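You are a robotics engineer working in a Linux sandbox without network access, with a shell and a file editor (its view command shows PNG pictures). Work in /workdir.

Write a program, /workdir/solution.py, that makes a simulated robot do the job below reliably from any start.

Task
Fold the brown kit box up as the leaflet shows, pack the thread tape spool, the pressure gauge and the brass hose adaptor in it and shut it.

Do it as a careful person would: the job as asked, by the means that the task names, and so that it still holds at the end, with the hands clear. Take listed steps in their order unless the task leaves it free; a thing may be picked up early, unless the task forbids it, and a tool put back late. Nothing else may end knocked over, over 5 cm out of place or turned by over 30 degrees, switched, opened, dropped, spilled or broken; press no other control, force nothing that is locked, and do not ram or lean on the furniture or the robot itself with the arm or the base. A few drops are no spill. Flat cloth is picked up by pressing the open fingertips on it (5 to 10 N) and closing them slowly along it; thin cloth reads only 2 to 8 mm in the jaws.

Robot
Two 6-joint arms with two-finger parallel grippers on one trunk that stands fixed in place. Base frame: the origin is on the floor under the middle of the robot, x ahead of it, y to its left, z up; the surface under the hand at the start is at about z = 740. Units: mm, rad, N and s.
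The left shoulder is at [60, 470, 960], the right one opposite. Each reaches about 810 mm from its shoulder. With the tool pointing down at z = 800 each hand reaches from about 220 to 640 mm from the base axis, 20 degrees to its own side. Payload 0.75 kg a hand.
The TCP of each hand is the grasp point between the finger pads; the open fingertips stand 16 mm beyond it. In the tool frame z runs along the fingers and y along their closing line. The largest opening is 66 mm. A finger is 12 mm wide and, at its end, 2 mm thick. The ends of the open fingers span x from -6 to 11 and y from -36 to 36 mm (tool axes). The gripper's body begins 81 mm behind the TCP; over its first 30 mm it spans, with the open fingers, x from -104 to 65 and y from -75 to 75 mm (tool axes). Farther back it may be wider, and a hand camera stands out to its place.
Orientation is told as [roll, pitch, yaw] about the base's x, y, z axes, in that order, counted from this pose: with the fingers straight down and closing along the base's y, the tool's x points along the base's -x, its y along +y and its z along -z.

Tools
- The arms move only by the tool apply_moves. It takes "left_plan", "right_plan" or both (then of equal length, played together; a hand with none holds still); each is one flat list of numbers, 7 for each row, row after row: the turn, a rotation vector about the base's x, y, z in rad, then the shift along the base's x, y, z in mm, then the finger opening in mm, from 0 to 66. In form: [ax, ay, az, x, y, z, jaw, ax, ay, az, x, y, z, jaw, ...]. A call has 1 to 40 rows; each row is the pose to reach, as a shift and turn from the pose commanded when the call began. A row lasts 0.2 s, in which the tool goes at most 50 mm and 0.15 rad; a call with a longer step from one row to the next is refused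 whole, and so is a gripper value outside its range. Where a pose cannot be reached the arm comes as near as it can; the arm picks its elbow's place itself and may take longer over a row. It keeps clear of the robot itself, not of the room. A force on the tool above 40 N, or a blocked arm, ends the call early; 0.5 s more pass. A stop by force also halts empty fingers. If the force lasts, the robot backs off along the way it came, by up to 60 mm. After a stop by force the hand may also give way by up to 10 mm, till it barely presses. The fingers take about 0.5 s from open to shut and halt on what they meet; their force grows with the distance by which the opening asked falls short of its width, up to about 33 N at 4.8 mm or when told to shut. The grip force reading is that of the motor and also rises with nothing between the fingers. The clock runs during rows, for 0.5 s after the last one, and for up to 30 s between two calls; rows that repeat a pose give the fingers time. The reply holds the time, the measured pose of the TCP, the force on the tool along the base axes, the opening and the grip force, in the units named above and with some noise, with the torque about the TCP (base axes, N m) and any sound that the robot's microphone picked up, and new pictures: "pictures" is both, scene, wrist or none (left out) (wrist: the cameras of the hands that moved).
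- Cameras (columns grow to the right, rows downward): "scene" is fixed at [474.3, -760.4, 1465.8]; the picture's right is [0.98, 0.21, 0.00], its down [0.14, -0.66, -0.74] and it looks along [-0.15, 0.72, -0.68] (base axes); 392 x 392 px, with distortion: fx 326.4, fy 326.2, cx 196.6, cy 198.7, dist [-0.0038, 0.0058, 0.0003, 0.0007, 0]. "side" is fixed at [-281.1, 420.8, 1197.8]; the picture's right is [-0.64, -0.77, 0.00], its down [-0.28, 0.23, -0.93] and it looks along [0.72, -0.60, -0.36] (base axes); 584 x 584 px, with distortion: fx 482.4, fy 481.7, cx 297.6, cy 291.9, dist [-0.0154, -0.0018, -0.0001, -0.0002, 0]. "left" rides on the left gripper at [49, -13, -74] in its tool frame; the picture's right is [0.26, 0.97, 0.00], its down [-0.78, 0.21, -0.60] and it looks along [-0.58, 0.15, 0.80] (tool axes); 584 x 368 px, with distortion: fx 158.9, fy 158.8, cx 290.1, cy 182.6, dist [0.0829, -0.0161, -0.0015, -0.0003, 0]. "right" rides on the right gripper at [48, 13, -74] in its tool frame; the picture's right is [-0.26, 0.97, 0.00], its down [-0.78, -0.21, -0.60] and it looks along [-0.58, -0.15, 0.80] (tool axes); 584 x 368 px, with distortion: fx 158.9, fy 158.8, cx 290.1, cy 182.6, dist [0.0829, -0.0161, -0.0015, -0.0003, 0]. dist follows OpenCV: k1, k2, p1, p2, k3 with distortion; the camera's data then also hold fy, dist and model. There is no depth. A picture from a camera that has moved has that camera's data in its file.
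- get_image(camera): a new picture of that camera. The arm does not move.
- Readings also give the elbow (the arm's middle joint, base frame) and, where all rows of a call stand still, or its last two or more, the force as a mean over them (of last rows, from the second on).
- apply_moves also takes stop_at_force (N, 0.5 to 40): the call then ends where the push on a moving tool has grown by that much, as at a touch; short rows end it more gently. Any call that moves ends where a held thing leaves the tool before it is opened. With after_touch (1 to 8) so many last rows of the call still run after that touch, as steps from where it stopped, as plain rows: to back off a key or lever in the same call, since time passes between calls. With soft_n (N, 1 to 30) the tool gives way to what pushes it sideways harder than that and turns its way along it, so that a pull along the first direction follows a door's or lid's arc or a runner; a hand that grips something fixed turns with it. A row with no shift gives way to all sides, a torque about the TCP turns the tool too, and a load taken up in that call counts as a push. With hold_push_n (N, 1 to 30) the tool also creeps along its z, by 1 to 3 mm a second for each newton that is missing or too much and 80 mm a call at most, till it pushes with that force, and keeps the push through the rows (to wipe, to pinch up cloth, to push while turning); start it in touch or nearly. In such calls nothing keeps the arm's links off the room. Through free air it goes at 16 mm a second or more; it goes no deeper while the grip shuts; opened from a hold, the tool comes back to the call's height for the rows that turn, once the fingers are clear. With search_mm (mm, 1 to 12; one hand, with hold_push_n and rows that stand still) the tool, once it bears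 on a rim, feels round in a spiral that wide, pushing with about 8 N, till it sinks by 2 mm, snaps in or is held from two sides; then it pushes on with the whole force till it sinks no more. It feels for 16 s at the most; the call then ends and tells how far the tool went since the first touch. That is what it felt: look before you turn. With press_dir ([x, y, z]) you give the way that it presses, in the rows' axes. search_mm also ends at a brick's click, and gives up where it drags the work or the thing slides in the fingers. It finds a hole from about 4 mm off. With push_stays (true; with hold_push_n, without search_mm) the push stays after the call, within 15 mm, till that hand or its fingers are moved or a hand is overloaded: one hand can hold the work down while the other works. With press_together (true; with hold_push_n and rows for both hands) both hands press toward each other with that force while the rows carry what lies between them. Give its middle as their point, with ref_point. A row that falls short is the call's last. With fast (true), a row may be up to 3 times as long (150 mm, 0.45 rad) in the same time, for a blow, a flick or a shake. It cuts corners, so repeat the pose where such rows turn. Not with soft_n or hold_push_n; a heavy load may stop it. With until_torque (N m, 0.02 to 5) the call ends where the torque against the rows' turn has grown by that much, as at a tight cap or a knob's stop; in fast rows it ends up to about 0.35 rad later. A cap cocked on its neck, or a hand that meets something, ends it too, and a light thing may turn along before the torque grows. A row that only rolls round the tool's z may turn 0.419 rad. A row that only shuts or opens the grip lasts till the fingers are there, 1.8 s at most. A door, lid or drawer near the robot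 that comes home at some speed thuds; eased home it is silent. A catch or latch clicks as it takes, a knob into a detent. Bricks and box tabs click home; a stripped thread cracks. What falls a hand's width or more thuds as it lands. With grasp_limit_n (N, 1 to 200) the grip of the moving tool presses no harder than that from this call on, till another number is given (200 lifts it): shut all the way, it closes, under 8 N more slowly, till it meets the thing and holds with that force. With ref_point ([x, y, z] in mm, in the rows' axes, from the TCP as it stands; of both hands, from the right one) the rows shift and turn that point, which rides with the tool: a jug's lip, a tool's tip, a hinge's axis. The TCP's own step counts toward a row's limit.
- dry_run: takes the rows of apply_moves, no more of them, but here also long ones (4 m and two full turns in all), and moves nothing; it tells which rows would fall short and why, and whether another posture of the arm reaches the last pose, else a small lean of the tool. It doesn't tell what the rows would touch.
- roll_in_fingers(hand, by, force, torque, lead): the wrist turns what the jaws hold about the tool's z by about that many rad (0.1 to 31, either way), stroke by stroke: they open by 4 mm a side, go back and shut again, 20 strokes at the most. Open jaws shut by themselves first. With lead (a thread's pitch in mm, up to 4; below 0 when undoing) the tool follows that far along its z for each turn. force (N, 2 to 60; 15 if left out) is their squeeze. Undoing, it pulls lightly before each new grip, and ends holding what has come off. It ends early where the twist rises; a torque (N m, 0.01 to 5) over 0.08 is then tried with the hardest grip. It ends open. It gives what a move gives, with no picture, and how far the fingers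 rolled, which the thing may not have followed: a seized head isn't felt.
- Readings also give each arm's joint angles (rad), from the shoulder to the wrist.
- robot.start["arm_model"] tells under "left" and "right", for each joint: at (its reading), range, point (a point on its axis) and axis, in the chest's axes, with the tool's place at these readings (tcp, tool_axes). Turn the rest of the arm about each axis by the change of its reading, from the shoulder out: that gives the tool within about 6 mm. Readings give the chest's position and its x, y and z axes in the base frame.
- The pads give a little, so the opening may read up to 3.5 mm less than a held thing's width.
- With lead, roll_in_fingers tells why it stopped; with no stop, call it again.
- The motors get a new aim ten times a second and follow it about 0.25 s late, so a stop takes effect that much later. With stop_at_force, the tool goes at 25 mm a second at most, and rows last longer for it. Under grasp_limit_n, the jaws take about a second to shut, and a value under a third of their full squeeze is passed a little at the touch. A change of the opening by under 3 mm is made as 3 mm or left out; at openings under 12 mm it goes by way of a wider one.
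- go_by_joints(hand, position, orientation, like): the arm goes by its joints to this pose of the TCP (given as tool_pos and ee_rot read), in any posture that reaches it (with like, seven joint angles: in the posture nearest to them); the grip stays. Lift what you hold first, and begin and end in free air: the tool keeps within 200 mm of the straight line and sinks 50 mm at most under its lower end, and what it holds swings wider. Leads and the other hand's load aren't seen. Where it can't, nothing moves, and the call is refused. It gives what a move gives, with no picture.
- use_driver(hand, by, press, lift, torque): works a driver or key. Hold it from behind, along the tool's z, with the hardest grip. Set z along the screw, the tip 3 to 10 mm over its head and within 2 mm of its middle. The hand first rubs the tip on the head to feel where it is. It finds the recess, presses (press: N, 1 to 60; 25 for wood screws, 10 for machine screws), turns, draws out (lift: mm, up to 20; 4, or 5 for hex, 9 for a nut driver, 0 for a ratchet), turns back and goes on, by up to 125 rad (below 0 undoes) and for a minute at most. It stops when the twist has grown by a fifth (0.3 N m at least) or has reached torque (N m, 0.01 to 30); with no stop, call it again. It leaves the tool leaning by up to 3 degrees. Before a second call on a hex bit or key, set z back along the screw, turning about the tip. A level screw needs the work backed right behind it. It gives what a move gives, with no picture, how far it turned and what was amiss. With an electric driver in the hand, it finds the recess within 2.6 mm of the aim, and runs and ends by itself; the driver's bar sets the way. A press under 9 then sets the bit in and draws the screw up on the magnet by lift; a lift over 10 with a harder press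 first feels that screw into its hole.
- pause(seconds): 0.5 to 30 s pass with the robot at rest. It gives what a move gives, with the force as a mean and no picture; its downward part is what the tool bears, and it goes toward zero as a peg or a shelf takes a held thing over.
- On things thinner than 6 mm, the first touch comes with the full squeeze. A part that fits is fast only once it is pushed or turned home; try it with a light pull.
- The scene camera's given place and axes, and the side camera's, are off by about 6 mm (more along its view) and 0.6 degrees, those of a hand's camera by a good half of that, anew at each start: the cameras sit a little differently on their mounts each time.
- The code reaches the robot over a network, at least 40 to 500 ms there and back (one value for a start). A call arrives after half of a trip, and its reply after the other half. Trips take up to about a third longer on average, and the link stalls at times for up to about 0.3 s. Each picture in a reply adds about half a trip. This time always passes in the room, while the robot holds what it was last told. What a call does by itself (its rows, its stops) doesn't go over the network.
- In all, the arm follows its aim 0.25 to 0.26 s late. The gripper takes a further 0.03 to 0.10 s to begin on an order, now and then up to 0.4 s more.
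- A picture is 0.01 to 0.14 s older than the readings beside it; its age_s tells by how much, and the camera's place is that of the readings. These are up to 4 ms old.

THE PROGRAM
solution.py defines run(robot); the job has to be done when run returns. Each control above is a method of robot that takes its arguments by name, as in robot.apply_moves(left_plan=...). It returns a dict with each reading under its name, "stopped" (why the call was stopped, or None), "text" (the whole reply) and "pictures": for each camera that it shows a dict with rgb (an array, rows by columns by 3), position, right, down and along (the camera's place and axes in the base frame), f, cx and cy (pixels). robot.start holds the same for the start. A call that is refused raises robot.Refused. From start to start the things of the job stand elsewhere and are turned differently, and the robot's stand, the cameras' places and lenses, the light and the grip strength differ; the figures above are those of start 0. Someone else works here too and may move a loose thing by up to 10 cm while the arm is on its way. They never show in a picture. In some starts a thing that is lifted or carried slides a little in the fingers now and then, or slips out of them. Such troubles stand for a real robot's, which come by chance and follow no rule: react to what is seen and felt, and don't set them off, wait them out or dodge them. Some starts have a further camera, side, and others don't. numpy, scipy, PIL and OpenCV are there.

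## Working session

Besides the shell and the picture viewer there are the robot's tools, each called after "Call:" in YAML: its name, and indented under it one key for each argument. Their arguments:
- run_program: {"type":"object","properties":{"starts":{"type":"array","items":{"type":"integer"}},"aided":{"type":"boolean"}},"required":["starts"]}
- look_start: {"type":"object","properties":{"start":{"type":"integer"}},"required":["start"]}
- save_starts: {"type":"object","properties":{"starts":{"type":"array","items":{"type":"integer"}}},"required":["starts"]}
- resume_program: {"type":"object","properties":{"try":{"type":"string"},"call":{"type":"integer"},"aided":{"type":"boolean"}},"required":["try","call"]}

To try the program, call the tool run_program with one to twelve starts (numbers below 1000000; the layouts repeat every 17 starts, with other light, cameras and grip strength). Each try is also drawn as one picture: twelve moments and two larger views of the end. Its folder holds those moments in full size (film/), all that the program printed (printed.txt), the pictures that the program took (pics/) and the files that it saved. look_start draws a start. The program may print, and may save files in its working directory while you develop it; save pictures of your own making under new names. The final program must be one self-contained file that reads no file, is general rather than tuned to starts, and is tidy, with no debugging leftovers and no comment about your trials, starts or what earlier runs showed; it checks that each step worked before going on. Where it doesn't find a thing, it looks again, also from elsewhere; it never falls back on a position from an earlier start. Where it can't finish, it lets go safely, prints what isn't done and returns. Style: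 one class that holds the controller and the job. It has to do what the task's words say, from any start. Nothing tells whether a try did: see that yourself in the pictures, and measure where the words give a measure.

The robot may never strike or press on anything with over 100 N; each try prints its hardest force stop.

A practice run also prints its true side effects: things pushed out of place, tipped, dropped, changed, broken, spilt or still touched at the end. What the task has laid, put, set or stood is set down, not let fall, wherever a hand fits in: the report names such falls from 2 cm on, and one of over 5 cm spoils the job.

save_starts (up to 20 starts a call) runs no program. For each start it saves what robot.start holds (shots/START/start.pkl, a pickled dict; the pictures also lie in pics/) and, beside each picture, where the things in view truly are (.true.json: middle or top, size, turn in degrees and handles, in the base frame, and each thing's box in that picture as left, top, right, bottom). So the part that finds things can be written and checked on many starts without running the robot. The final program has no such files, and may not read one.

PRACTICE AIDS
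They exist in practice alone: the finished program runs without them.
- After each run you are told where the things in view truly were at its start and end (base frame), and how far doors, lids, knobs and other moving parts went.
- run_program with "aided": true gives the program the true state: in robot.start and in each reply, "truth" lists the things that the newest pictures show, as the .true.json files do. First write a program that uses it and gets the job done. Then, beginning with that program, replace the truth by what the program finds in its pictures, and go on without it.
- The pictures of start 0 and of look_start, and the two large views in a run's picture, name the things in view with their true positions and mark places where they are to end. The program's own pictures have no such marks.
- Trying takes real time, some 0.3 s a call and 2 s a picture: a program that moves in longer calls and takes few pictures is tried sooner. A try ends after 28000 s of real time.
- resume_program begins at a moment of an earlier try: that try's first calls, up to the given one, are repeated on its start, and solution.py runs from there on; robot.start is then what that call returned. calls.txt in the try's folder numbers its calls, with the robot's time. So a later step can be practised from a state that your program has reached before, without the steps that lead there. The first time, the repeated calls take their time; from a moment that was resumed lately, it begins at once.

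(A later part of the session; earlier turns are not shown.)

```bash
cd /workdir; ls; cat build.sh; cat solution.py; cat devc.py
```

```text
__pycache__
an.py
an2.py
an3.py
an4.py
box.py
build.sh
cal.pkl
core.py
dev.py
dev2.py
dev3.py
devc.py
fit0.py
fitfinger.py
geo.py
kin.py
mount.py
part_head.py
part_job.py
part_motion.py
part_plan.py
part_vision.py
pics
runs
shots
solution.py
start0
t1.py
t2.py
tools.py
v
cd /workdir; cat part_head.py part_motion.py part_vision.py part_plan.py part_job.py > core.py
import sys; sys.path.insert(0,'/workdir')
from devc import *
def job(d):
    d.begin(); d.keep('calibrated')
    d.overfold('right','side-',(-132.9,-15),[(0,20),(0,45),(20,45)],130,168); d.keep()
    d.overfold('left','side+',(132.9,15),[(0,-20),(0,-45),(-20,-45)],130,168); d.keep()
    d.fold_ear('right','front ear-',[(0,90),(0,150)]); d.keep()
    d.fold_ear('right','front ear+',[(0,90),(0,150)]); d.keep()
def run(robot): session(robot,job)
import sys, pickle, time, traceback
from core import *
np.set_printoptions(precision=1,suppress=True,linewidth=220)
TRUE={'front':'front wall','top':'wall top','inner':'inner wall','back':'back wall','lid':'lid','flap':'lid flap'}
for e,w in (('+','right'),('-','left')): TRUE.update({'side'+e:w+' side','front ear'+e:w+' front ear','back ear'+e:w+' back ear','wing'+e:w+' lid wing'})
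class Tap:
    def __init__(s,robot): s.r=robot; s.n=0; s.log=[]; s.true={}; s.fresh=set(); s.start=robot.start; s.Refused=robot.Refused; s.take(robot.start)
    def take(s,o):
        if o.get('truth'): s.fresh=set()
        for t in o.get('truth') or []: n=t['name'].replace('brown kit box ',''); s.true[n]=t; s.fresh.add(n)
        for l in o.get('text','').split('\n'):
            if s.n and any(w in l for w in ('sound','click','hear','out of reach','thud')): print(f'   [{s.n}] !',l[:200])
        if o.get('stopped'): print(f'   [{s.n}] stopped',o['stopped'])
    def __getattr__(s,name):
        def f(**k):
            o=getattr(s.r,name)(**k); s.n+=1; s.take(o); return o
        return f
class Dev(KitBoxJob):
    cheat=True; probing=True
    def __init__(s,robot,state=None):
        sys.stdout=open('out.txt','w',buffering=1); tap=Tap(robot); s.fits=[]
        if state:
            s.__dict__.update(pickle.load(open(state,'rb'))); tap.n=s.n0; tap.true={**s.true0,**tap.true}; s.robot=tap; s.reading.update(robot.start); s.fits=[]
        else: super().__init__(tap)
    def keep(s,tag=''):
        d={k:v for k,v in s.__dict__.items() if k not in('robot','fits')}; d['reading']={k:v for k,v in s.reading.items() if k not in('pictures','truth')}
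        d['n0']=s.robot.n; d['true0']=s.robot.true; pickle.dump(d,open(f'state{s.robot.n}.pkl','wb')); print('== state',s.robot.n,tag,'t',s.reading['time_s'])
    def note(s,*a): print(f'[{s.robot.n}]',*[round(x,2) if isinstance(x,float) else x for x in a])
    def true_folds(s): return {k:s.robot.true[n]['now'] for k,n in TRUE.items() if n in s.robot.true}
    def true_box(s):
        b=s.robot.true.get('brown kit box'); return np.array([*b['centre'][:2],np.radians(b['yaw'])])
    def fit(s,shots,*a,**k):
        if s.cheat:
            for n,v in s.true_folds().items(): s.expect(n,v,.3)
        rec=dict(n=s.robot.n,shots=[{k:v for k,v in x.items() if k!='image'} for x in shots],state=s.state.copy(),doubt=s.doubt.copy(),looked=dict(s.looked_from),folds=s.true_folds(),fresh=set(s.robot.fresh),true={k:v for k,v in s.robot.true.items() if 'now' not in v},mount=s.mount)
        n=super().fit(shots,*a,**k); rec['after']=s.state.copy(); s.fits.append(rec); return n
    def probe(s,h,tag):
        if not s.probing: return
        s.loosen(4,.03); n=s.fit([s.shot(h)]); B,t=s.box(); tb=s.robot.true.get('brown kit box',{})
        f={k:v for k,v in s.true_folds().items() if abs(v)>1.5 and abs(v-getattr(s,'shown',{}).get(k,0))>1.5}; s.shown={**getattr(s,'shown',{}),**f}
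        print(f'[{s.robot.n}]',tag,'tip',(s.pose(h)[1]-t)@B,'miss',(s.pose(h)[1]-s.pose(h,s.aim[h])[1])@B,'F',np.array(s.reading[h+'_force'])@B,'jaw',s.reading[h+'_opening'],'box',tb.get('centre'),tb.get('yaw'),'n',n,f)
    def begin(s):
        s.calibrate_mounts(); s.state[SLOT['box']]=s.true_box()
        for h in HANDS: s.park(h)
        for h,g in (('left',1),('right',-1)):
            for az,tl,ro,p in ((-50,20,-50,(380,130,130)),(-90,35,30,(420,110,110)),(0,15,-110,(350,100,110))):
                s.travel(h,leaning(az*g,tl,ro*g),np.array([p[0],p[1]*g,TABLE+p[2]]),0,pictures='wrist'); s.fit([s.shot(h,s.reading)],(30,18,10,5,2.5,2))
            s.park(h)
    def end(s):
        pickle.dump(s.fits,open('fits.pkl','wb')); sys.stdout.flush()
def session(robot,f,state=None,cls=Dev):
    d=cls(robot,state)
    try: f(d)
    except Exception: traceback.print_exc(file=sys.stdout)
    finally: d.end()
```

```bash
cd /workdir; cat part_head.py part_motion.py
```

```text
"""Fold the kit box, pack the spool, the gauge and the adaptor in it and shut it.

Lengths are in mm, angles of the card in degrees, everything else in radians.
The box frame lies in the middle of the base: x along its long side, y toward the lid.
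"""
import cv2
import numpy as np
from scipy.spatial.transform import Rotation

HANDS = ('left', 'right')
OTHER = {'left': 'right', 'right': 'left'}
X, Y, Z = np.eye(3)
TABLE = 740.0
PLATE = (180.0, 866.0)                       # the robot's own plate reaches to this x and z
HALF = 1.4                                   # half the thickness of the card

# The arms: links, limits, joint friction (as lag) and joint stiffness (N mm / rad).
UPPER, FORE, HAND = np.array([59.5, 0, 300.0]), 300.0, 199.7
Q_LOW = np.array([-3.05, -1.81, 0.04, -3.05, 0.15, -3.05])
Q_HIGH = np.array([3.05, 1.22, 3.10, 3.05, 2.19, 3.05])
PLAY = np.array([3.9, 11.8, 8.0, 2.7, 2.6, 5.5]) / 1000
STIFF = np.array([75, 265, 200, 55, 200, 15]) * 1000.0
DOWN = np.diag([-1.0, 1.0, -1.0])            # the tool pointing straight down
TIP = np.array([4.3, 0, 15.7])               # from the TCP to the middle of the fingertips

# The gripper as balls (x, y, z, radius) about TIP; those of a finger move with the jaw.
FINGER_BALLS = np.array([[0, 1, -5, 6], [-1, 4, -16, 9], [-2, 8, -32, 14], [-3, 13, -52, 20], [-4, 17, -76, 25]])
BODY_BALLS = np.array([[-4, -56, -110, 26], [-4, -20, -110, 28], [-4, 20, -110, 28], [-4, 56, -110, 26],
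                       [44, -10, -94, 21], [44, 10, -94, 21], [-85, 0, -135, 38], [-45, 0, -140, 32],
                       [-4, 0, -150, 36], [-4, 0, -185, 38], [-4, 0, -218, 46]])
# Corners of one finger about TIP, y from its pad: at its end and 30 mm up.
FINGER_END = np.array([[4.9, 0, 0.4], [4.9, 2, 0.4], [-4.9, 2, -0.4], [-4.9, 0, -0.4]])
FINGER_UP = np.array([[10.7, 0, -30], [10.7, 14.5, -30], [-15.6, 14.5, -30], [-15.6, 0, -30]])


def mirrored(half):
    return half + [(-x, y) for x, y in half[::-1]]


# The blank: name -> parent, a point of the crease, the way the panel lies from it, outline.
PANELS = {
    'base': (None, (0, 0), (0, 1), mirrored([(81.5, -66.6), (81.5, 66.6)])),
    'front': ('base', (0, -66.6), (0, -1), mirrored([(81.5, -117.5), (81.5, -66.6)])),
    'top': ('front', (0, -117.5), (0, -1), mirrored([(79.5, -124.4), (79.5, -117.5)])),
    'inner': ('top', (0, -124.4), (0, -1), mirrored([(77, -171.9), (79.3, -124.4)])),
    'back': ('base', (0, 66.6), (0, 1), mirrored([(80.3, 66.6), (80.3, 117.7)])),
    'lid': ('back', (0, 117.7), (0, 1), mirrored([(77.5, 117.7), (77.5, 240.6)])),
    'flap': ('lid', (0, 240.6), (0, 1), mirrored([(72.3, 240.6), (60.5, 282.6)])),
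}
for end, sign in (('+', 1), ('-', -1)):
    for name, parent, crease, way, corners in (
            ('side', 'base', (81.5, 0), (1, 0), [(81.5, -63.3), (132.9, -63.3), (132.9, 63.3), (81.5, 63.3)]),
            ('front ear', 'side' + end, (0, -63.3), (0, -1),
             [(83.1, -121.4), (121, -121.4), (130.9, -101.4), (130.9, -63.3), (83.1, -63.3)]),
            ('back ear', 'side' + end, (0, 63.3), (0, 1),
             [(83.1, 63.3), (130.9, 63.3), (130.9, 101.4), (121, 121.4), (83.1, 121.4)]),
            ('wing', 'lid', (77.3, 0), (1, 0),
             [(77.3, 122.5), (94.7, 130.8), (109.8, 150.7), (120.1, 171.2), (120.1, 216.8), (77.3, 233.5)])):
        PANELS[name + end] = (parent, (sign * crease[0], crease[1]), (sign * way[0], way[1]),
                              [(sign * x, y) for x, y in corners][::sign])
NAMES = list(PANELS)
HINGES = NAMES[1:]

# What is estimated from the pictures: the errors of arms and cameras, and the box.
SLOT, SPREAD = {}, []
for key, spread in (
        *[(hand, [.02, .015, .02, .05, .04, .045] + [2] * 3 + [1.5] * 3 + [.005] * 3) for hand in HANDS],
        *[(hand + ' here', [1.1] * 3 + [.005] * 3) for hand in HANDS],
        *[(camera, [6] * 3 + [.011] * 3) for camera in ('scene', 'side')],
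        ('box', [20, 20, .1]), ('folds', [.01] * len(HINGES))):
    SLOT[key] = slice(len(SPREAD), len(SPREAD) + len(spread))
    SPREAD += spread
SPREAD = np.array(SPREAD, float)


def turn(vector):
    return Rotation.from_rotvec(vector).as_matrix()


def turn_of(matrix):
    return Rotation.from_matrix(matrix).as_rotvec()


def about(axis, angle):
    """Rotation matrices about the y (1) or z (2) axis, for any array of angles."""
    angle = np.asarray(angle, float)
    a, b = (axis + 1) % 3, (axis + 2) % 3
    out = np.zeros(angle.shape + (3, 3))
    out[..., axis, axis] = 1
    out[..., a, a] = out[..., b, b] = np.cos(angle)
    out[..., b, a] = np.sin(angle)
    out[..., a, b] = -np.sin(angle)
    return out


def unit(v):
    return v / (np.linalg.norm(v, axis=-1, keepdims=True) + 1e-12)


def apply(matrix, v):
    return (matrix @ np.asarray(v, float)[..., None])[..., 0]


def wrap(angle):
    return (angle + np.pi) % (2 * np.pi) - np.pi


def leaning(toward, tilt, roll=0):
    """The tool tilted so that it points down and toward an azimuth, rolled first (degrees)."""
    a = np.radians(toward)
    return turn(np.radians(tilt) * np.array([np.sin(a), -np.cos(a), 0])) @ about(2, np.radians(roll)) @ DOWN


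def project(view, points):
    """Pixels of points in a view; points behind the lens land far outside the picture."""
    p = (points - view['eye']) @ view['axes']
    depth = np.maximum(p[..., 2], 1e-3)
    x, y = p[..., 0] / depth, p[..., 1] / depth
    k1, k2, p1, p2, _ = view['dist']
    r2 = np.minimum(x * x + y * y, 6)
    gain = 1 + k1 * r2 + k2 * r2 * r2
    u = (x * gain + 2 * p1 * x * y + p2 * (r2 + 2 * x * x)) * view['f'] + view['cx']
    v = (y * gain + p1 * (r2 + 2 * y * y) + 2 * p2 * x * y) * view['fy'] + view['cy']
    return np.where(((p[..., 2] < 1) | (r2 > 5))[..., None], -1e3, np.stack([u, v], -1))


def sample(image, pixels):
    pixels = np.asarray(pixels, np.float32)
    return cv2.remap(image, pixels[..., 0], pixels[..., 1], cv2.INTER_LINEAR)


def peak(values, index):
    """The offset from an index to the top of the parabola through its neighbours, row by row."""
    rows = np.arange(len(index))
    a, b, c = (values[rows, index + k] for k in (-1, 0, 1))
    return np.clip((a - c) / np.minimum(2 * (a - 2 * b + c), -1e-6), -1, 1)


# The ways to hold the tool that the planner picks from, in the box frame: (toward, tilt, roll).
STANCES = np.array([(toward, tilt, roll) for tilt in (0, 10, 20, 30, 40, 50)
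                    for toward in (range(0, 360, 30) if tilt else [0]) for roll in range(0, 360, 30)], float)
STANCE_AXES = np.array([leaning(*stance) for stance in STANCES])


class Trouble(Exception):
    """A step of the job could not be done."""


class KitBoxJob:
    """The controller of both arms, what they see, and the job."""

    def __init__(self, robot):
        self.robot = robot
        self.reading = dict(robot.start)
        self.fixed = [c for c in ('scene', 'side') if c in robot.start['pictures']]
        chest = np.array(robot.start['chest position'])
        self.shoulder = {h: chest + robot.start['arm_model'][h]['point'][1] for h in HANDS}
        self.state, self.doubt = np.zeros(len(SPREAD)), np.diag(SPREAD ** 2)
        self.mount, self.looked_from = {}, {}
        self.aim = {h: self.joints(h) for h in HANDS}
        self.command = {h: (DOWN, self.read_pose(h)[1]) for h in HANDS}
        self.jaw = {h: float(np.clip(self.reading[h + '_opening'], 0, 66)) for h in HANDS}
        self.load = {h: np.zeros(3) for h in HANDS}
        self.drift = {h: np.zeros(6) for h in HANDS}
        self.lag = {h: np.r_[0, 0, -9, np.zeros(3), 0, -.005, -.004, 0, 0, 0, -.015, 0, PLAY] for h in HANDS}
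        self.lag_doubt = {h: np.diag(np.r_[[3.0] * 3, [.002] * 3, [.008] * 6, .015, .015, PLAY * .25] ** 2)
                          for h in HANDS}
        self.obstacles = np.zeros((0, 3))
        self.parts = {}
        self.holder = None

    # ---- the arms -------------------------------------------------------------------------

    def arm_pose(self, hand, q):
        """Tool axes, TCP, elbow and wrist at joint angles q, as the robot reckons them."""
        waist = about(2, q[..., 0])
        elbow = self.shoulder[hand] + waist @ about(1, q[..., 1]) @ UPPER
        forearm = waist @ about(1, q[..., 1] + q[..., 2])
        wrist = elbow + forearm[..., 2] * FORE
        axes = forearm @ about(2, q[..., 3]) @ about(1, q[..., 4]) @ about(2, q[..., 5])
        return axes, wrist + axes[..., 2] * HAND, elbow, wrist

    def arm_joints(self, hand, axes, tcp):
        """The inverse of arm_pose, elbow up; a pose too far away puts the elbow past its limit."""
        w = tcp - axes[..., 2] * HAND - self.shoulder[hand]
        far, upper, bend = np.linalg.norm(w, axis=-1), np.linalg.norm(UPPER), np.arctan2(UPPER[0], UPPER[2])
        q0 = np.arctan2(w[..., 1], w[..., 0])
        inner = np.arccos(np.clip((far ** 2 - upper ** 2 - FORE ** 2) / (2 * upper * FORE), -1, 1))
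        q1 = (np.arctan2(np.hypot(w[..., 0], w[..., 1]), w[..., 2]) - bend
              - np.arctan2(FORE * np.sin(inner), upper + FORE * np.cos(inner)))
        q2 = inner + bend - np.maximum(far - upper - FORE + 1, 0)
        m = np.swapaxes(about(2, q0) @ about(1, q1 + q2), -1, -2) @ axes
        return np.stack([q0, q1, q2, np.arctan2(m[..., 1, 2], m[..., 0, 2]), np.arccos(np.clip(m[..., 2, 2], -1, 1)),
                         np.arctan2(m[..., 2, 1], -m[..., 2, 0])], -1)

    def jacobian(self, hand, q):
        axes, tcp, elbow, wrist = self.arm_pose(hand, q)
        waist = about(2, q[0])
        forearm = waist @ about(1, q[1] + q[2])
        spin = np.array([Z, waist[:, 1], waist[:, 1], forearm[:, 2], (forearm @ about(2, q[3]))[:, 1], axes[:, 2]])
        points = np.array([self.shoulder[hand]] * 2 + [elbow] + [wrist] * 3)
        return np.vstack([np.cross(spin, tcp - points).T, spin.T])

    def read_pose(self, hand):
        axes = Rotation.from_euler('xyz', self.reading[hand + '_ee_rot']).as_matrix() @ DOWN
        return axes, np.array(self.reading[hand + '_tool_pos'], float)

    def joints(self, hand):
        return self.arm_joints(hand, *self.read_pose(hand))

    def pose(self, hand, q=None, state=None):
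        """Where the hand truly is (tool axes, fingertips) when its joints read q."""
        state = self.state if state is None else state
        error, here = state[SLOT[hand]], state[SLOT[hand + ' here']]
        axes, tcp = self.arm_pose(hand, (self.joints(hand) if q is None else q) + error[:6])[:2]
        return axes @ turn(error[12:] + here[3:]), tcp + axes @ (TIP + error[9:12]) + error[6:9] + here[:3]

    def joints_for(self, hand, axes, tip):
        """The inverse of pose."""
        error, here = self.state[SLOT[hand]], self.state[SLOT[hand + ' here']]
        axes = axes @ turn(error[12:] + here[3:]).T
        return self.arm_joints(hand, axes, tip - axes @ (TIP + error[9:12]) - error[6:9] - here[:3]) - error[:6]

    def lag_terms(self, hand, q, drift):
        """How the command has to lead the tool, per coefficient: offset, sag and friction."""
        J = self.jacobian(hand, q)
        _, _, elbow, wrist = self.arm_pose(hand, q)
        lever = [np.hypot(*(wrist - self.shoulder[hand])[:2]) / 500, np.hypot(*(wrist - elbow)[:2]) / 300]
        return np.hstack([np.eye(6), J, J[:, 1:3] * lever, J * drift]), J

    def rows_along(self, hand, stops, step=25.0):
        """Rows (joints, jaw, force) on straight lines through stops: (axes, tip, jaw, force), None to keep."""
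        now = (*self.pose(hand, self.aim[hand]), self.jaw[hand], self.load[hand])
        rows = []
        for stop in stops:
            to = tuple(a if b is None else b for a, b in zip(now, (*stop, None, None, None)))
            swing = turn_of(to[0] @ now[0].T)
            count = max(1, np.linalg.norm(to[1] - now[1]) / step, np.linalg.norm(swing) / min(.11, step / 90),
                        np.linalg.norm(to[3] - now[3]) / 3)
            for t in np.linspace(0, 1, int(np.ceil(count)) + 1)[1:]:
                tip, jaw, force = (a + (b - a) * t for a, b in zip(now[1:], to[1:]))
                rows.append((self.joints_for(hand, turn(swing * t) @ now[0], tip), jaw, force))
            now = to
        return rows

    def play(self, rows, rest=1, free=True, pictures=None):
        """Run rows for one hand or both; free says that they end touching nothing."""
        count = max(len(r) for r in rows.values()) + rest
        plans = {}
        for hand, own in rows.items():
            last, drift, (axes, tcp), plans[hand] = self.aim[hand], self.drift[hand], self.command[hand], []
            for q, jaw, force in own + own[-1:] * (count - len(own)):
                if (q < Q_LOW).any() or (q > Q_HIGH).any():
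                    raise Trouble(f'the {hand} arm cannot reach a pose')
                drift, last = np.clip(drift + (q - last) / .002, -1, 1), q
                terms, J = self.lag_terms(hand, q, drift)
                lead = terms @ self.lag[hand] + J @ (J[:3].T @ force / STIFF)
                want = self.arm_pose(hand, q)
                swing, shift = turn_of(turn(lead[3:]) @ want[0] @ axes.T), want[1] + lead[:3] - tcp
                axes = turn(swing * min(1, .148 / (np.linalg.norm(swing) + 1e-9))) @ axes
                tcp = tcp + shift * min(1, 49 / (np.linalg.norm(shift) + 1e-9))
                plans[hand].append((axes, tcp, jaw, q, drift, force))
        for first in range(0, count, 40):
            call = {'pictures': pictures} if pictures and first + 40 >= count else {}
            for hand, plan in plans.items():
                axes0, tcp0 = self.command[hand]
                call[hand + '_plan'] = [float(v) for axes, tcp, jaw, *_ in plan[first:first + 40]
                                        for v in (*turn_of(axes @ axes0.T), *(tcp - tcp0), np.clip(jaw, 0, 66))]
            reply = self.robot.apply_moves(**call)
            self.reading.update(reply)
            for hand, plan in plans.items():
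                axes, tcp, self.jaw[hand], self.aim[hand], self.drift[hand], self.load[hand] = plan[:first + 40][-1]
                self.command[hand] = (axes, tcp)
            if reply['stopped'] or 'out of reach' in reply['text']:
                for hand in plans:
                    self.lose_track(hand)
                return False
        for hand in plans:
            if free:
                self.learn_lag(hand)
        return True

    def lose_track(self, hand):
        """After a call that ended early the command is known only roughly."""
        self.aim[hand], self.command[hand] = self.joints(hand), self.read_pose(hand)
        self.drift[hand], self.load[hand] = np.zeros(6), np.zeros(3)
        self.lag[hand][:6] = 0
        self.lag_doubt[hand][:6, :6] += np.diag([8.0] * 3 + [.02] * 3) ** 2

    def learn_lag(self, hand):
        terms, J = self.lag_terms(hand, self.aim[hand], self.drift[hand])
        miss = J @ (self.aim[hand] - self.joints(hand))
        doubt = self.lag_doubt[hand]
        doubt[:6, :6] += np.diag([.4] * 3 + [.0005] * 3) ** 2
        expected = terms @ doubt @ terms.T + np.diag([.9] * 3 + [.004] * 3) ** 2
        surprise = miss @ np.linalg.solve(expected, miss)
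        gain = doubt @ terms.T @ np.linalg.inv(expected * max(1, surprise / 25))
        self.lag[hand] += gain @ miss
        doubt -= gain @ terms @ doubt

    def move(self, hand, stops, step=25.0, **how):
        return self.play({hand: self.rows_along(hand, stops, step)}, **how)

    def set_jaw(self, hand, jaw, **how):
        return self.play({hand: [(self.aim[hand], jaw, self.load[hand])]}, free=False, **how)
```

```bash
cd /workdir; cat part_vision.py part_plan.py
```

```text
    # ---- the box as a model ---------------------------------------------------------------

    def box(self, state=None):
        """Axes and origin of the box frame."""
        x, y, yaw = (self.state if state is None else state)[SLOT['box']]
        return about(2, yaw), np.array([x, y, TABLE + HALF])

    def folds(self, state=None):
        return dict(zip(HINGES, (self.state if state is None else state)[SLOT['folds']]))

    def expect(self, name, angle, spread):
        """Set what a crease is believed to stand at."""
        i = SLOT['folds'].start + HINGES.index(name)
        self.state[i] = angle
        self.doubt[i, :] = self.doubt[:, i] = 0
        self.doubt[i, i] = spread ** 2

    def loosen(self, shift, swing):
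        """The box has been touched and may have slid."""
        self.doubt[SLOT['box'], SLOT['box']] += np.diag([shift, shift, swing]) ** 2

    def frames(self, folds=None, state=None):
        """For each panel: how its flat coordinates map to the room, and its crease (point, axis)."""
        folds = {**self.folds(state), **(folds or {})}
        out = {'base': (*self.box(state), np.zeros(3), np.zeros(3))}
        for name in HINGES:
            parent, point, way, _ = PANELS[name]
            axes, origin = out[parent][:2]
            point, axis = np.array([*point, 0.0]), np.array([way[1], -way[0], 0.0])
            fold = turn(axis * np.radians(folds[name]))
            out[name] = (axes @ fold, origin + axes @ (point - fold @ point), origin + axes @ point, axes @ axis)
        return out

    @staticmethod
    def rim(frames, pitch=3.5):
        """Points along the panels' outlines, with outward and face normals and the panel's number."""
        points, outward, faces, owner = [], [], [], []
        for i, name in enumerate(NAMES):
            axes, origin = frames[name][:2]
            corners = np.array([(*c, 0) for c in PANELS[name][3]], float)
            for a, b in zip(corners, np.roll(corners, -1, 0)):
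                length = np.linalg.norm(b - a)
                count = max(1, int((length - 3) / pitch))
                along = 2 + (length - 4) * (np.arange(count) + .5) / count
                points.append((a + along[:, None] * (b - a) / length) @ axes.T + origin)
                outward.append(np.tile(axes @ np.cross(b - a, Z) / length, (count, 1)))
                faces.append(np.tile(axes[:, 2], (count, 1)))
                owner.append(np.full(count, i))
        return tuple(np.concatenate(v) for v in (points, outward, faces, owner))

    @staticmethod
    def hits(frames, eye, points):
        """Per panel, at what share of the way from the eye to each point the ray meets it."""
        out = np.full((len(NAMES), len(points)), np.inf)
        for i, name in enumerate(NAMES):
            axes, origin = frames[name][:2]
            start, ray = (eye - origin) @ axes, (points - eye) @ axes
            share = -start[2] / np.where(abs(ray[:, 2]) < 1e-9, 1e-9, ray[:, 2])
            spot = start[:2] + ray[:, :2] * share[:, None]
            corners = np.array(PANELS[name][3], float)
            normals = (np.roll(corners, -1, 0) - corners)[:, ::-1] * [1, -1]
            inside = (spot @ normals.T < (corners * normals).sum(1)).all(1) & (share > 0)
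            out[i, inside] = share[inside]
        return out

    # ---- seeing ---------------------------------------------------------------------------

    def shot(self, camera, reply=None):
        """A picture, with the joints that it was taken at."""
        reply = reply or self.robot.get_image(camera=camera)
        picture = dict(reply['pictures'][camera], camera=camera)
        picture['image'] = picture['rgb'].astype(np.float32)
        u, _, v = np.linalg.svd(np.array([picture['right'], picture['down'], picture['along']]).T)
        picture['axes'], picture['eye'] = u @ v, np.array(picture['position'], float)
        picture['q'] = {h: self.joints(h) for h in HANDS}
        picture['jaws'] = {h: self.reading[h + '_opening'] for h in HANDS}
        return picture

    def view(self, shot, state=None):
        """The shot with its camera's place as now estimated."""
        state, camera = self.state if state is None else state, shot['camera']
        if camera in HANDS:
            axes, tip = self.pose(camera, shot['q'][camera], state)
            return dict(shot, axes=axes @ self.mount[camera][0], eye=tip + axes @ self.mount[camera][1])
        error = state[SLOT[camera]]
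        return dict(shot, axes=turn(error[3:]) @ shot['axes'], eye=shot['eye'] + error[:3])

    def calibrate_mounts(self):
        """Find where each hand camera sits from the outline of its own fingers."""
        shots = {h: [self.shot(h, self.robot.start)] for h in HANDS}
        for jaw in (40, 15):
            self.play({h: [(self.aim[h], jaw, self.load[h])] for h in HANDS}, rest=3, free=False, pictures='wrist')
            for hand in HANDS:
                shots[hand].append(self.shot(hand, self.reading))
        for hand in HANDS:
            axes, tcp = self.read_pose(hand)
            told = axes.T @ shots[hand][-1]['axes'], (shots[hand][-1]['eye'] - tcp) @ axes - TIP
            self.mount[hand] = self.fit_mount(shots[hand], *told)

    def fit_mount(self, shots, axes, eye):
        def placed(shot, x):
            return dict(shot, axes=turn(x[:3]) @ axes, eye=eye + x[3:])

        def misses(x):
            return np.concatenate([((project(placed(s, x), p) - m) * n).sum(1) for s, p, m, n in found])

        x, steps = np.zeros(6), np.diag([1e-4] * 3 + [1e-2] * 3)
        prior = np.diag([.004] * 3 + [3.5] * 3) ** 2
        for reach in (22, 14, 8, 4, 2):
            found = [(s, *self.finger_edges(placed(s, x), reach)) for s in shots]
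            for _ in range(4):
                miss = misses(x)
                J = np.array([(misses(x + step) - miss) / step.sum() for step in steps]).T
                sigma = max(.4, reach / 5)
                weight = 1 / (sigma ** 2 + miss ** 2) / 3
                x = x - np.linalg.solve(J.T @ (J * weight[:, None]) + np.linalg.inv(prior),
                                        J.T @ (weight * miss) + np.linalg.solve(prior, x))
        return turn(x[:3]) @ axes, eye + x[3:]

    @staticmethod
    def finger_edges(view, reach):
        a, b, a_up, b_up = np.array([[9.2, .5, 16.2], [-.6, .1, 15.2], [15, 14.5, -14], [-11.3, 3, -14]]) - TIP
        lines = [(p, q, t) for p, q, ts in ((a, b, np.linspace(.2, .8, 6)), (a, a_up, np.linspace(.08, 1, 14)),
                                            (b, b_up, np.linspace(.08, 1, 14))) for t in ts]
        pad, flip = Y * view['jaws'][view['camera']] / 2, np.array([1, -1, 1])
        points, along, middle = (np.r_[v, v * flip] for v in (
            np.array([p + (q - p) * t + pad for p, q, t in lines]), np.array([unit(q - p) for p, q, _ in lines]),
            np.tile((a + b + a_up + b_up) / 4 + pad, (len(lines), 1))))
        pixels = project(view, points)
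        normal = unit((project(view, points + along) - pixels)[:, ::-1] * [-1, 1])
        normal *= np.sign(((pixels - project(view, middle)) * normal).sum(1))[:, None]
        offsets = np.arange(-reach - 1.5, reach + 1.51, .5)
        grey = sample(view['image'].mean(2), pixels[:, None] + normal[:, None] * offsets[:, None])
        slope = (grey[:, 4:] - grey[:, :-4])[:, 1:-1]
        score = slope * (grey[:, :-6] < 65)
        best = np.clip(score.argmax(1), 1, score.shape[1] - 2)
        good = score[np.arange(len(best)), best] > 20
        found = pixels + normal * (offsets[3:-3][best] + peak(slope, best) / 2)[:, None]
        return points[good], found[good], normal[good]

    def card_edges(self, view, frames, reach):
        """Model points on the box's silhouette and where the picture shows card meeting table near them."""
        points, outward, faces, owner = self.rim(frames)
        sight = view['eye'] - points
        points = points + faces * (np.sign((sight * faces).sum(1)) * HALF * ((sight * outward).sum(1) < 0))[:, None]
        along = np.cross(outward, faces)
        across = unit(np.cross(along, sight))
        across *= np.sign((across * outward).sum(1))[:, None]
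        keep = np.all([np.isinf(self.hits(frames, view['eye'], points + across * d)).all(0) for d in (2.5, 5)], 0)
        points, along, across, owner = points[keep], along[keep], across[keep], owner[keep]
        pixels = project(view, points)
        normal = unit((project(view, points + along) - pixels)[:, ::-1] * [-1, 1])
        normal *= np.sign(((project(view, points + across) - pixels) * normal).sum(1))[:, None]
        offsets = np.arange(-reach - 3, reach + 3.01, .5)
        strip = sample(view['image'], pixels[:, None] + normal[:, None] * offsets[:, None])
        inner, outer, slope = strip[:, :-12], strip[:, 12:], strip[:, 4:-8, 0] - strip[:, 8:-4, 0]
        score = slope * ((outer[..., 1] > outer[..., 0] * 1.15) & (outer[..., 1] > 35) & (inner[..., 0] > 70)
                         & (inner[..., 0] > inner[..., 1]) & (inner[..., 0] > inner[..., 2] * 1.2))
        best = np.clip(score.argmax(1), 1, score.shape[1] - 2)
        good = score[np.arange(len(best)), best] > 15
        found = pixels + normal * (offsets[6:-6][best] + peak(slope, best) / 2)[:, None]
        return points[good], found[good], normal[good], owner[good]

    def edge_equations(self, shot, state, frames, reach):
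        """The misses of the model's edges in a shot (pixels) and how they change with the state."""
        view = self.view(shot, state)
        points, found, normal, owner = self.card_edges(view, frames, reach)
        pixels = project(view, points)
        pull = np.stack([((project(view, points + e * .01) - pixels) * normal).sum(1) * 100 for e in (X, Y, Z)], 1)
        J = np.zeros((len(points), len(state)))
        for key in (shot['camera'], shot['camera'] + ' here'):
            for i in range(len(state))[SLOT.get(key, slice(0))]:
                nudged = self.view(shot, state + np.eye(len(state))[i] * 1e-4)
                swing, shift = turn_of(nudged['axes'] @ view['axes'].T), nudged['eye'] - view['eye']
                J[:, i] = -(pull * (shift + np.cross(swing, points - view['eye']))).sum(1) * 1e4
        J[:, SLOT['box']] = np.c_[pull[:, :2], np.cross(points - frames['base'][1], pull)[:, 2]]
        for i, name in enumerate(NAMES):
            own = owner == i
            while name != 'base':
                point, axis = frames[name][2:]
                J[own, SLOT['folds'].start + HINGES.index(name)] = np.radians(
                    np.cross(points[own] - point, pull[own]) @ axis)
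                name = PANELS[name][0]
        return ((pixels - found) * normal).sum(1), J

    def fit(self, shots, reaches=(14, 8, 4, 2.5, 2)):
        """Update the whole estimate from shots of one moment; gives the number of edge points that agree."""
        for shot in shots:
            hand = shot['camera']
            if hand in HANDS:
                q, here = shot['q'][hand], SLOT[hand + ' here']
                keep = np.exp(-np.linalg.norm((q - self.looked_from.get(hand, q)) * [2, 2, 2, 1, 1, 1]) / 1.2)
                self.state[here] *= keep
                self.doubt[here, :] *= keep
                self.doubt[:, here] *= keep
                self.doubt[here, here] += np.diag(SPREAD[here] ** 2 * (1.02 - keep ** 2))
                self.looked_from[hand] = q
        prior, state = np.linalg.inv(self.doubt), self.state.copy()
        for reach in reaches:
            frames = self.frames(state=state)
            miss, J = (np.concatenate(v) for v in zip(*[
                self.edge_equations(s, state, frames, reach if s['camera'] in HANDS else max(2, reach / 2.5))
                for s in shots]))
            change = np.zeros(len(state))
            for _ in range(5):
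                weight = 1 / (max(.4, reach / 5) ** 2 + (miss + J @ change) ** 2) / 6
                total = J.T @ (J * weight[:, None]) + prior
                change = -np.linalg.solve(total, J.T @ (weight * miss) + prior @ (state - self.state))
            state += change
        agree = int((abs(miss + J @ change) < 1).sum())
        if agree >= 30:
            self.state, self.doubt = state, np.linalg.inv(total)
        return agree

    # ---- keeping clear --------------------------------------------------------------------

    def balls(self, hand, axes, tip, jaw):
        """The hand and forearm as balls (the fingers first), and the joints, for any array of poses."""
        finger = FINGER_BALLS + np.array([0, jaw / 2, 0, 0])
        own = np.r_[finger, finger * [1, -1, 1, 1], BODY_BALLS]
        q = self.joints_for(hand, axes, tip)
        elbow, wrist = (p[..., None, :] for p in self.arm_pose(hand, q)[2:])
        centres = np.concatenate([tip[..., None, :] + own[:, :3] @ np.swapaxes(axes, -1, -2),
                                  wrist + (elbow - wrist) * np.array([[.2], [.4], [.65]])], -2)
        return centres, np.r_[own[:, 3], 42, 42, 36], q

    def body(self, hand):
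        """The balls of a hand where it now is, as rows of x, y, z, radius."""
        centres, radii, _ = self.balls(hand, *self.pose(hand), self.jaw[hand])
        return np.c_[centres, radii]

    def scenery(self, folds=None):
        """Balls on what stands up from the table: the box's panels, the parts and all else."""
        points = self.rim(self.frames(folds), 14)[0]
        points = points[points[:, 2] > TABLE + 8]
        return np.r_[np.c_[points, np.full(len(points), 2)], np.c_[self.obstacles, np.full(len(self.obstacles), 10)]]

    @staticmethod
    def gap(centres, radii, others):
        if not len(others):
            return np.full(centres.shape[:-2], 1e3)
        centres = (centres - others[0, :3]).astype(np.float32)
        spots = (others[:, :3] - others[0, :3]).astype(np.float32)
        square = (centres ** 2).sum(-1)[..., None] + (spots ** 2).sum(1) - 2 * centres @ spots.T
        return ((np.sqrt(np.maximum(square, 0)) - others[:, 3].astype(np.float32)).min(-1) - radii).min(-1)

    def room(self, centres, radii, arms, scenery, fingers=False):
        """The least gap to the table, the robot's plate, another arm and the scenery."""
        first = 0 if fingers else 2 * len(FINGER_BALLS)
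        plate = np.hypot(np.maximum(centres[..., 0] - PLATE[0], 0), np.maximum(centres[..., 2] - PLATE[1], 0)) - radii
        return np.min([(centres[..., first:, 2] - radii[first:]).min(-1) - TABLE, plate.min(-1),
                       self.gap(centres, radii, arms) - 6,
                       self.gap(centres[..., first:, :], radii[first:], scenery) + 6], 0)

    def strain(self, hand, axes, tips, jaw, arms, scenery):
        """What it costs to follow tips (n, k, 3) with the tool held as in axes (n, k or 1, 3, 3); inf if it can't."""
        axes = np.broadcast_to(axes, tips.shape + (3,))
        q = self.joints_for(hand, axes, tips)
        margin = np.minimum(q - Q_LOW, Q_HIGH - q).min(1) / [1, .35, 1, 1, .9, 1.3]
        able = (margin.min(1) > .13) & (abs(np.diff(q, axis=1, prepend=q[:, :1])).max((1, 2)) < 1.5)
        cost = np.full(len(tips), np.inf)
        for chunk in np.array_split(np.flatnonzero(able), able.sum() // 40 + 1):
            room = self.room(*self.balls(hand, axes[chunk], tips[chunk], jaw)[:2], arms, scenery).min(1)
            cost[chunk] = np.where(room < 3, np.inf, (np.maximum(30 - room, 0) / 15) ** 2
                                   + (np.maximum(.5 - margin[chunk], 0) ** 2).sum(1) * 20)
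        return cost + .15 * abs(q[:, 0] - self.aim[hand]).max(1)

    def travel(self, hand, axes, tip, jaw=None, **how):
        """Go through free air, over and around what is in the way."""
        jaw = self.jaw[hand] if jaw is None else jaw
        arms, scenery = self.body(OTHER[hand]), self.scenery()
        start = self.pose(hand, self.aim[hand])
        routes = [[]]
        for height in (70, 130, 190):
            raised = [(a, np.r_[p[:2], max(p[2], TABLE + height)]) for a, p in (start, (axes, tip))]
            routes += [raised, [raised[0], self.parking(hand), raised[1]]]
        best = None
        for route in routes:
            stops = [self.aim[hand]] + [self.joints_for(hand, *p) for p in route + [(axes, tip)]]
            path = []
            for a, b in zip(stops, stops[1:]):
                tools, tcps = self.arm_pose(hand, np.linspace(a, b, 9))[:2]
                swings = np.linalg.norm(turn_of(tools[1:] @ np.swapaxes(tools[:-1], 1, 2)), axis=1)
                count = 8 * max(np.linalg.norm(np.diff(tcps, axis=0), axis=1).max() / 36, swings.max() / .125)
                path += list(np.linspace(a, b, int(np.ceil(count)) + 1)[1:])
            path = np.array(path or stops[-1:])
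            if (path < Q_LOW).any() or (path > Q_HIGH).any():
                continue
            poses = [np.array(v) for v in zip(*[self.pose(hand, q) for q in [stops[0], *path]])]
            room = self.room(*self.balls(hand, *poses, max(jaw, self.jaw[hand]))[:2], arms, scenery, True)
            short = min(20, room[0] - 2, room[-1] - 2) - room.min()
            if best is None or short < best[0]:
                best = short, path
            if short <= 0:
                break
        if best is None or best[0] > 14:
            raise Trouble(f'no free way for the {hand} hand')
        if not self.play({hand: [(q, jaw, np.zeros(3)) for q in best[1]]}, **how):
            raise Trouble(f'the {hand} hand was stopped on its way')

    def parking(self, hand):
        side = 1 if hand == 'left' else -1
        return leaning(-45 * side, 10, -45 * side), np.array([330.0, 300 * side, TABLE + 200])
```

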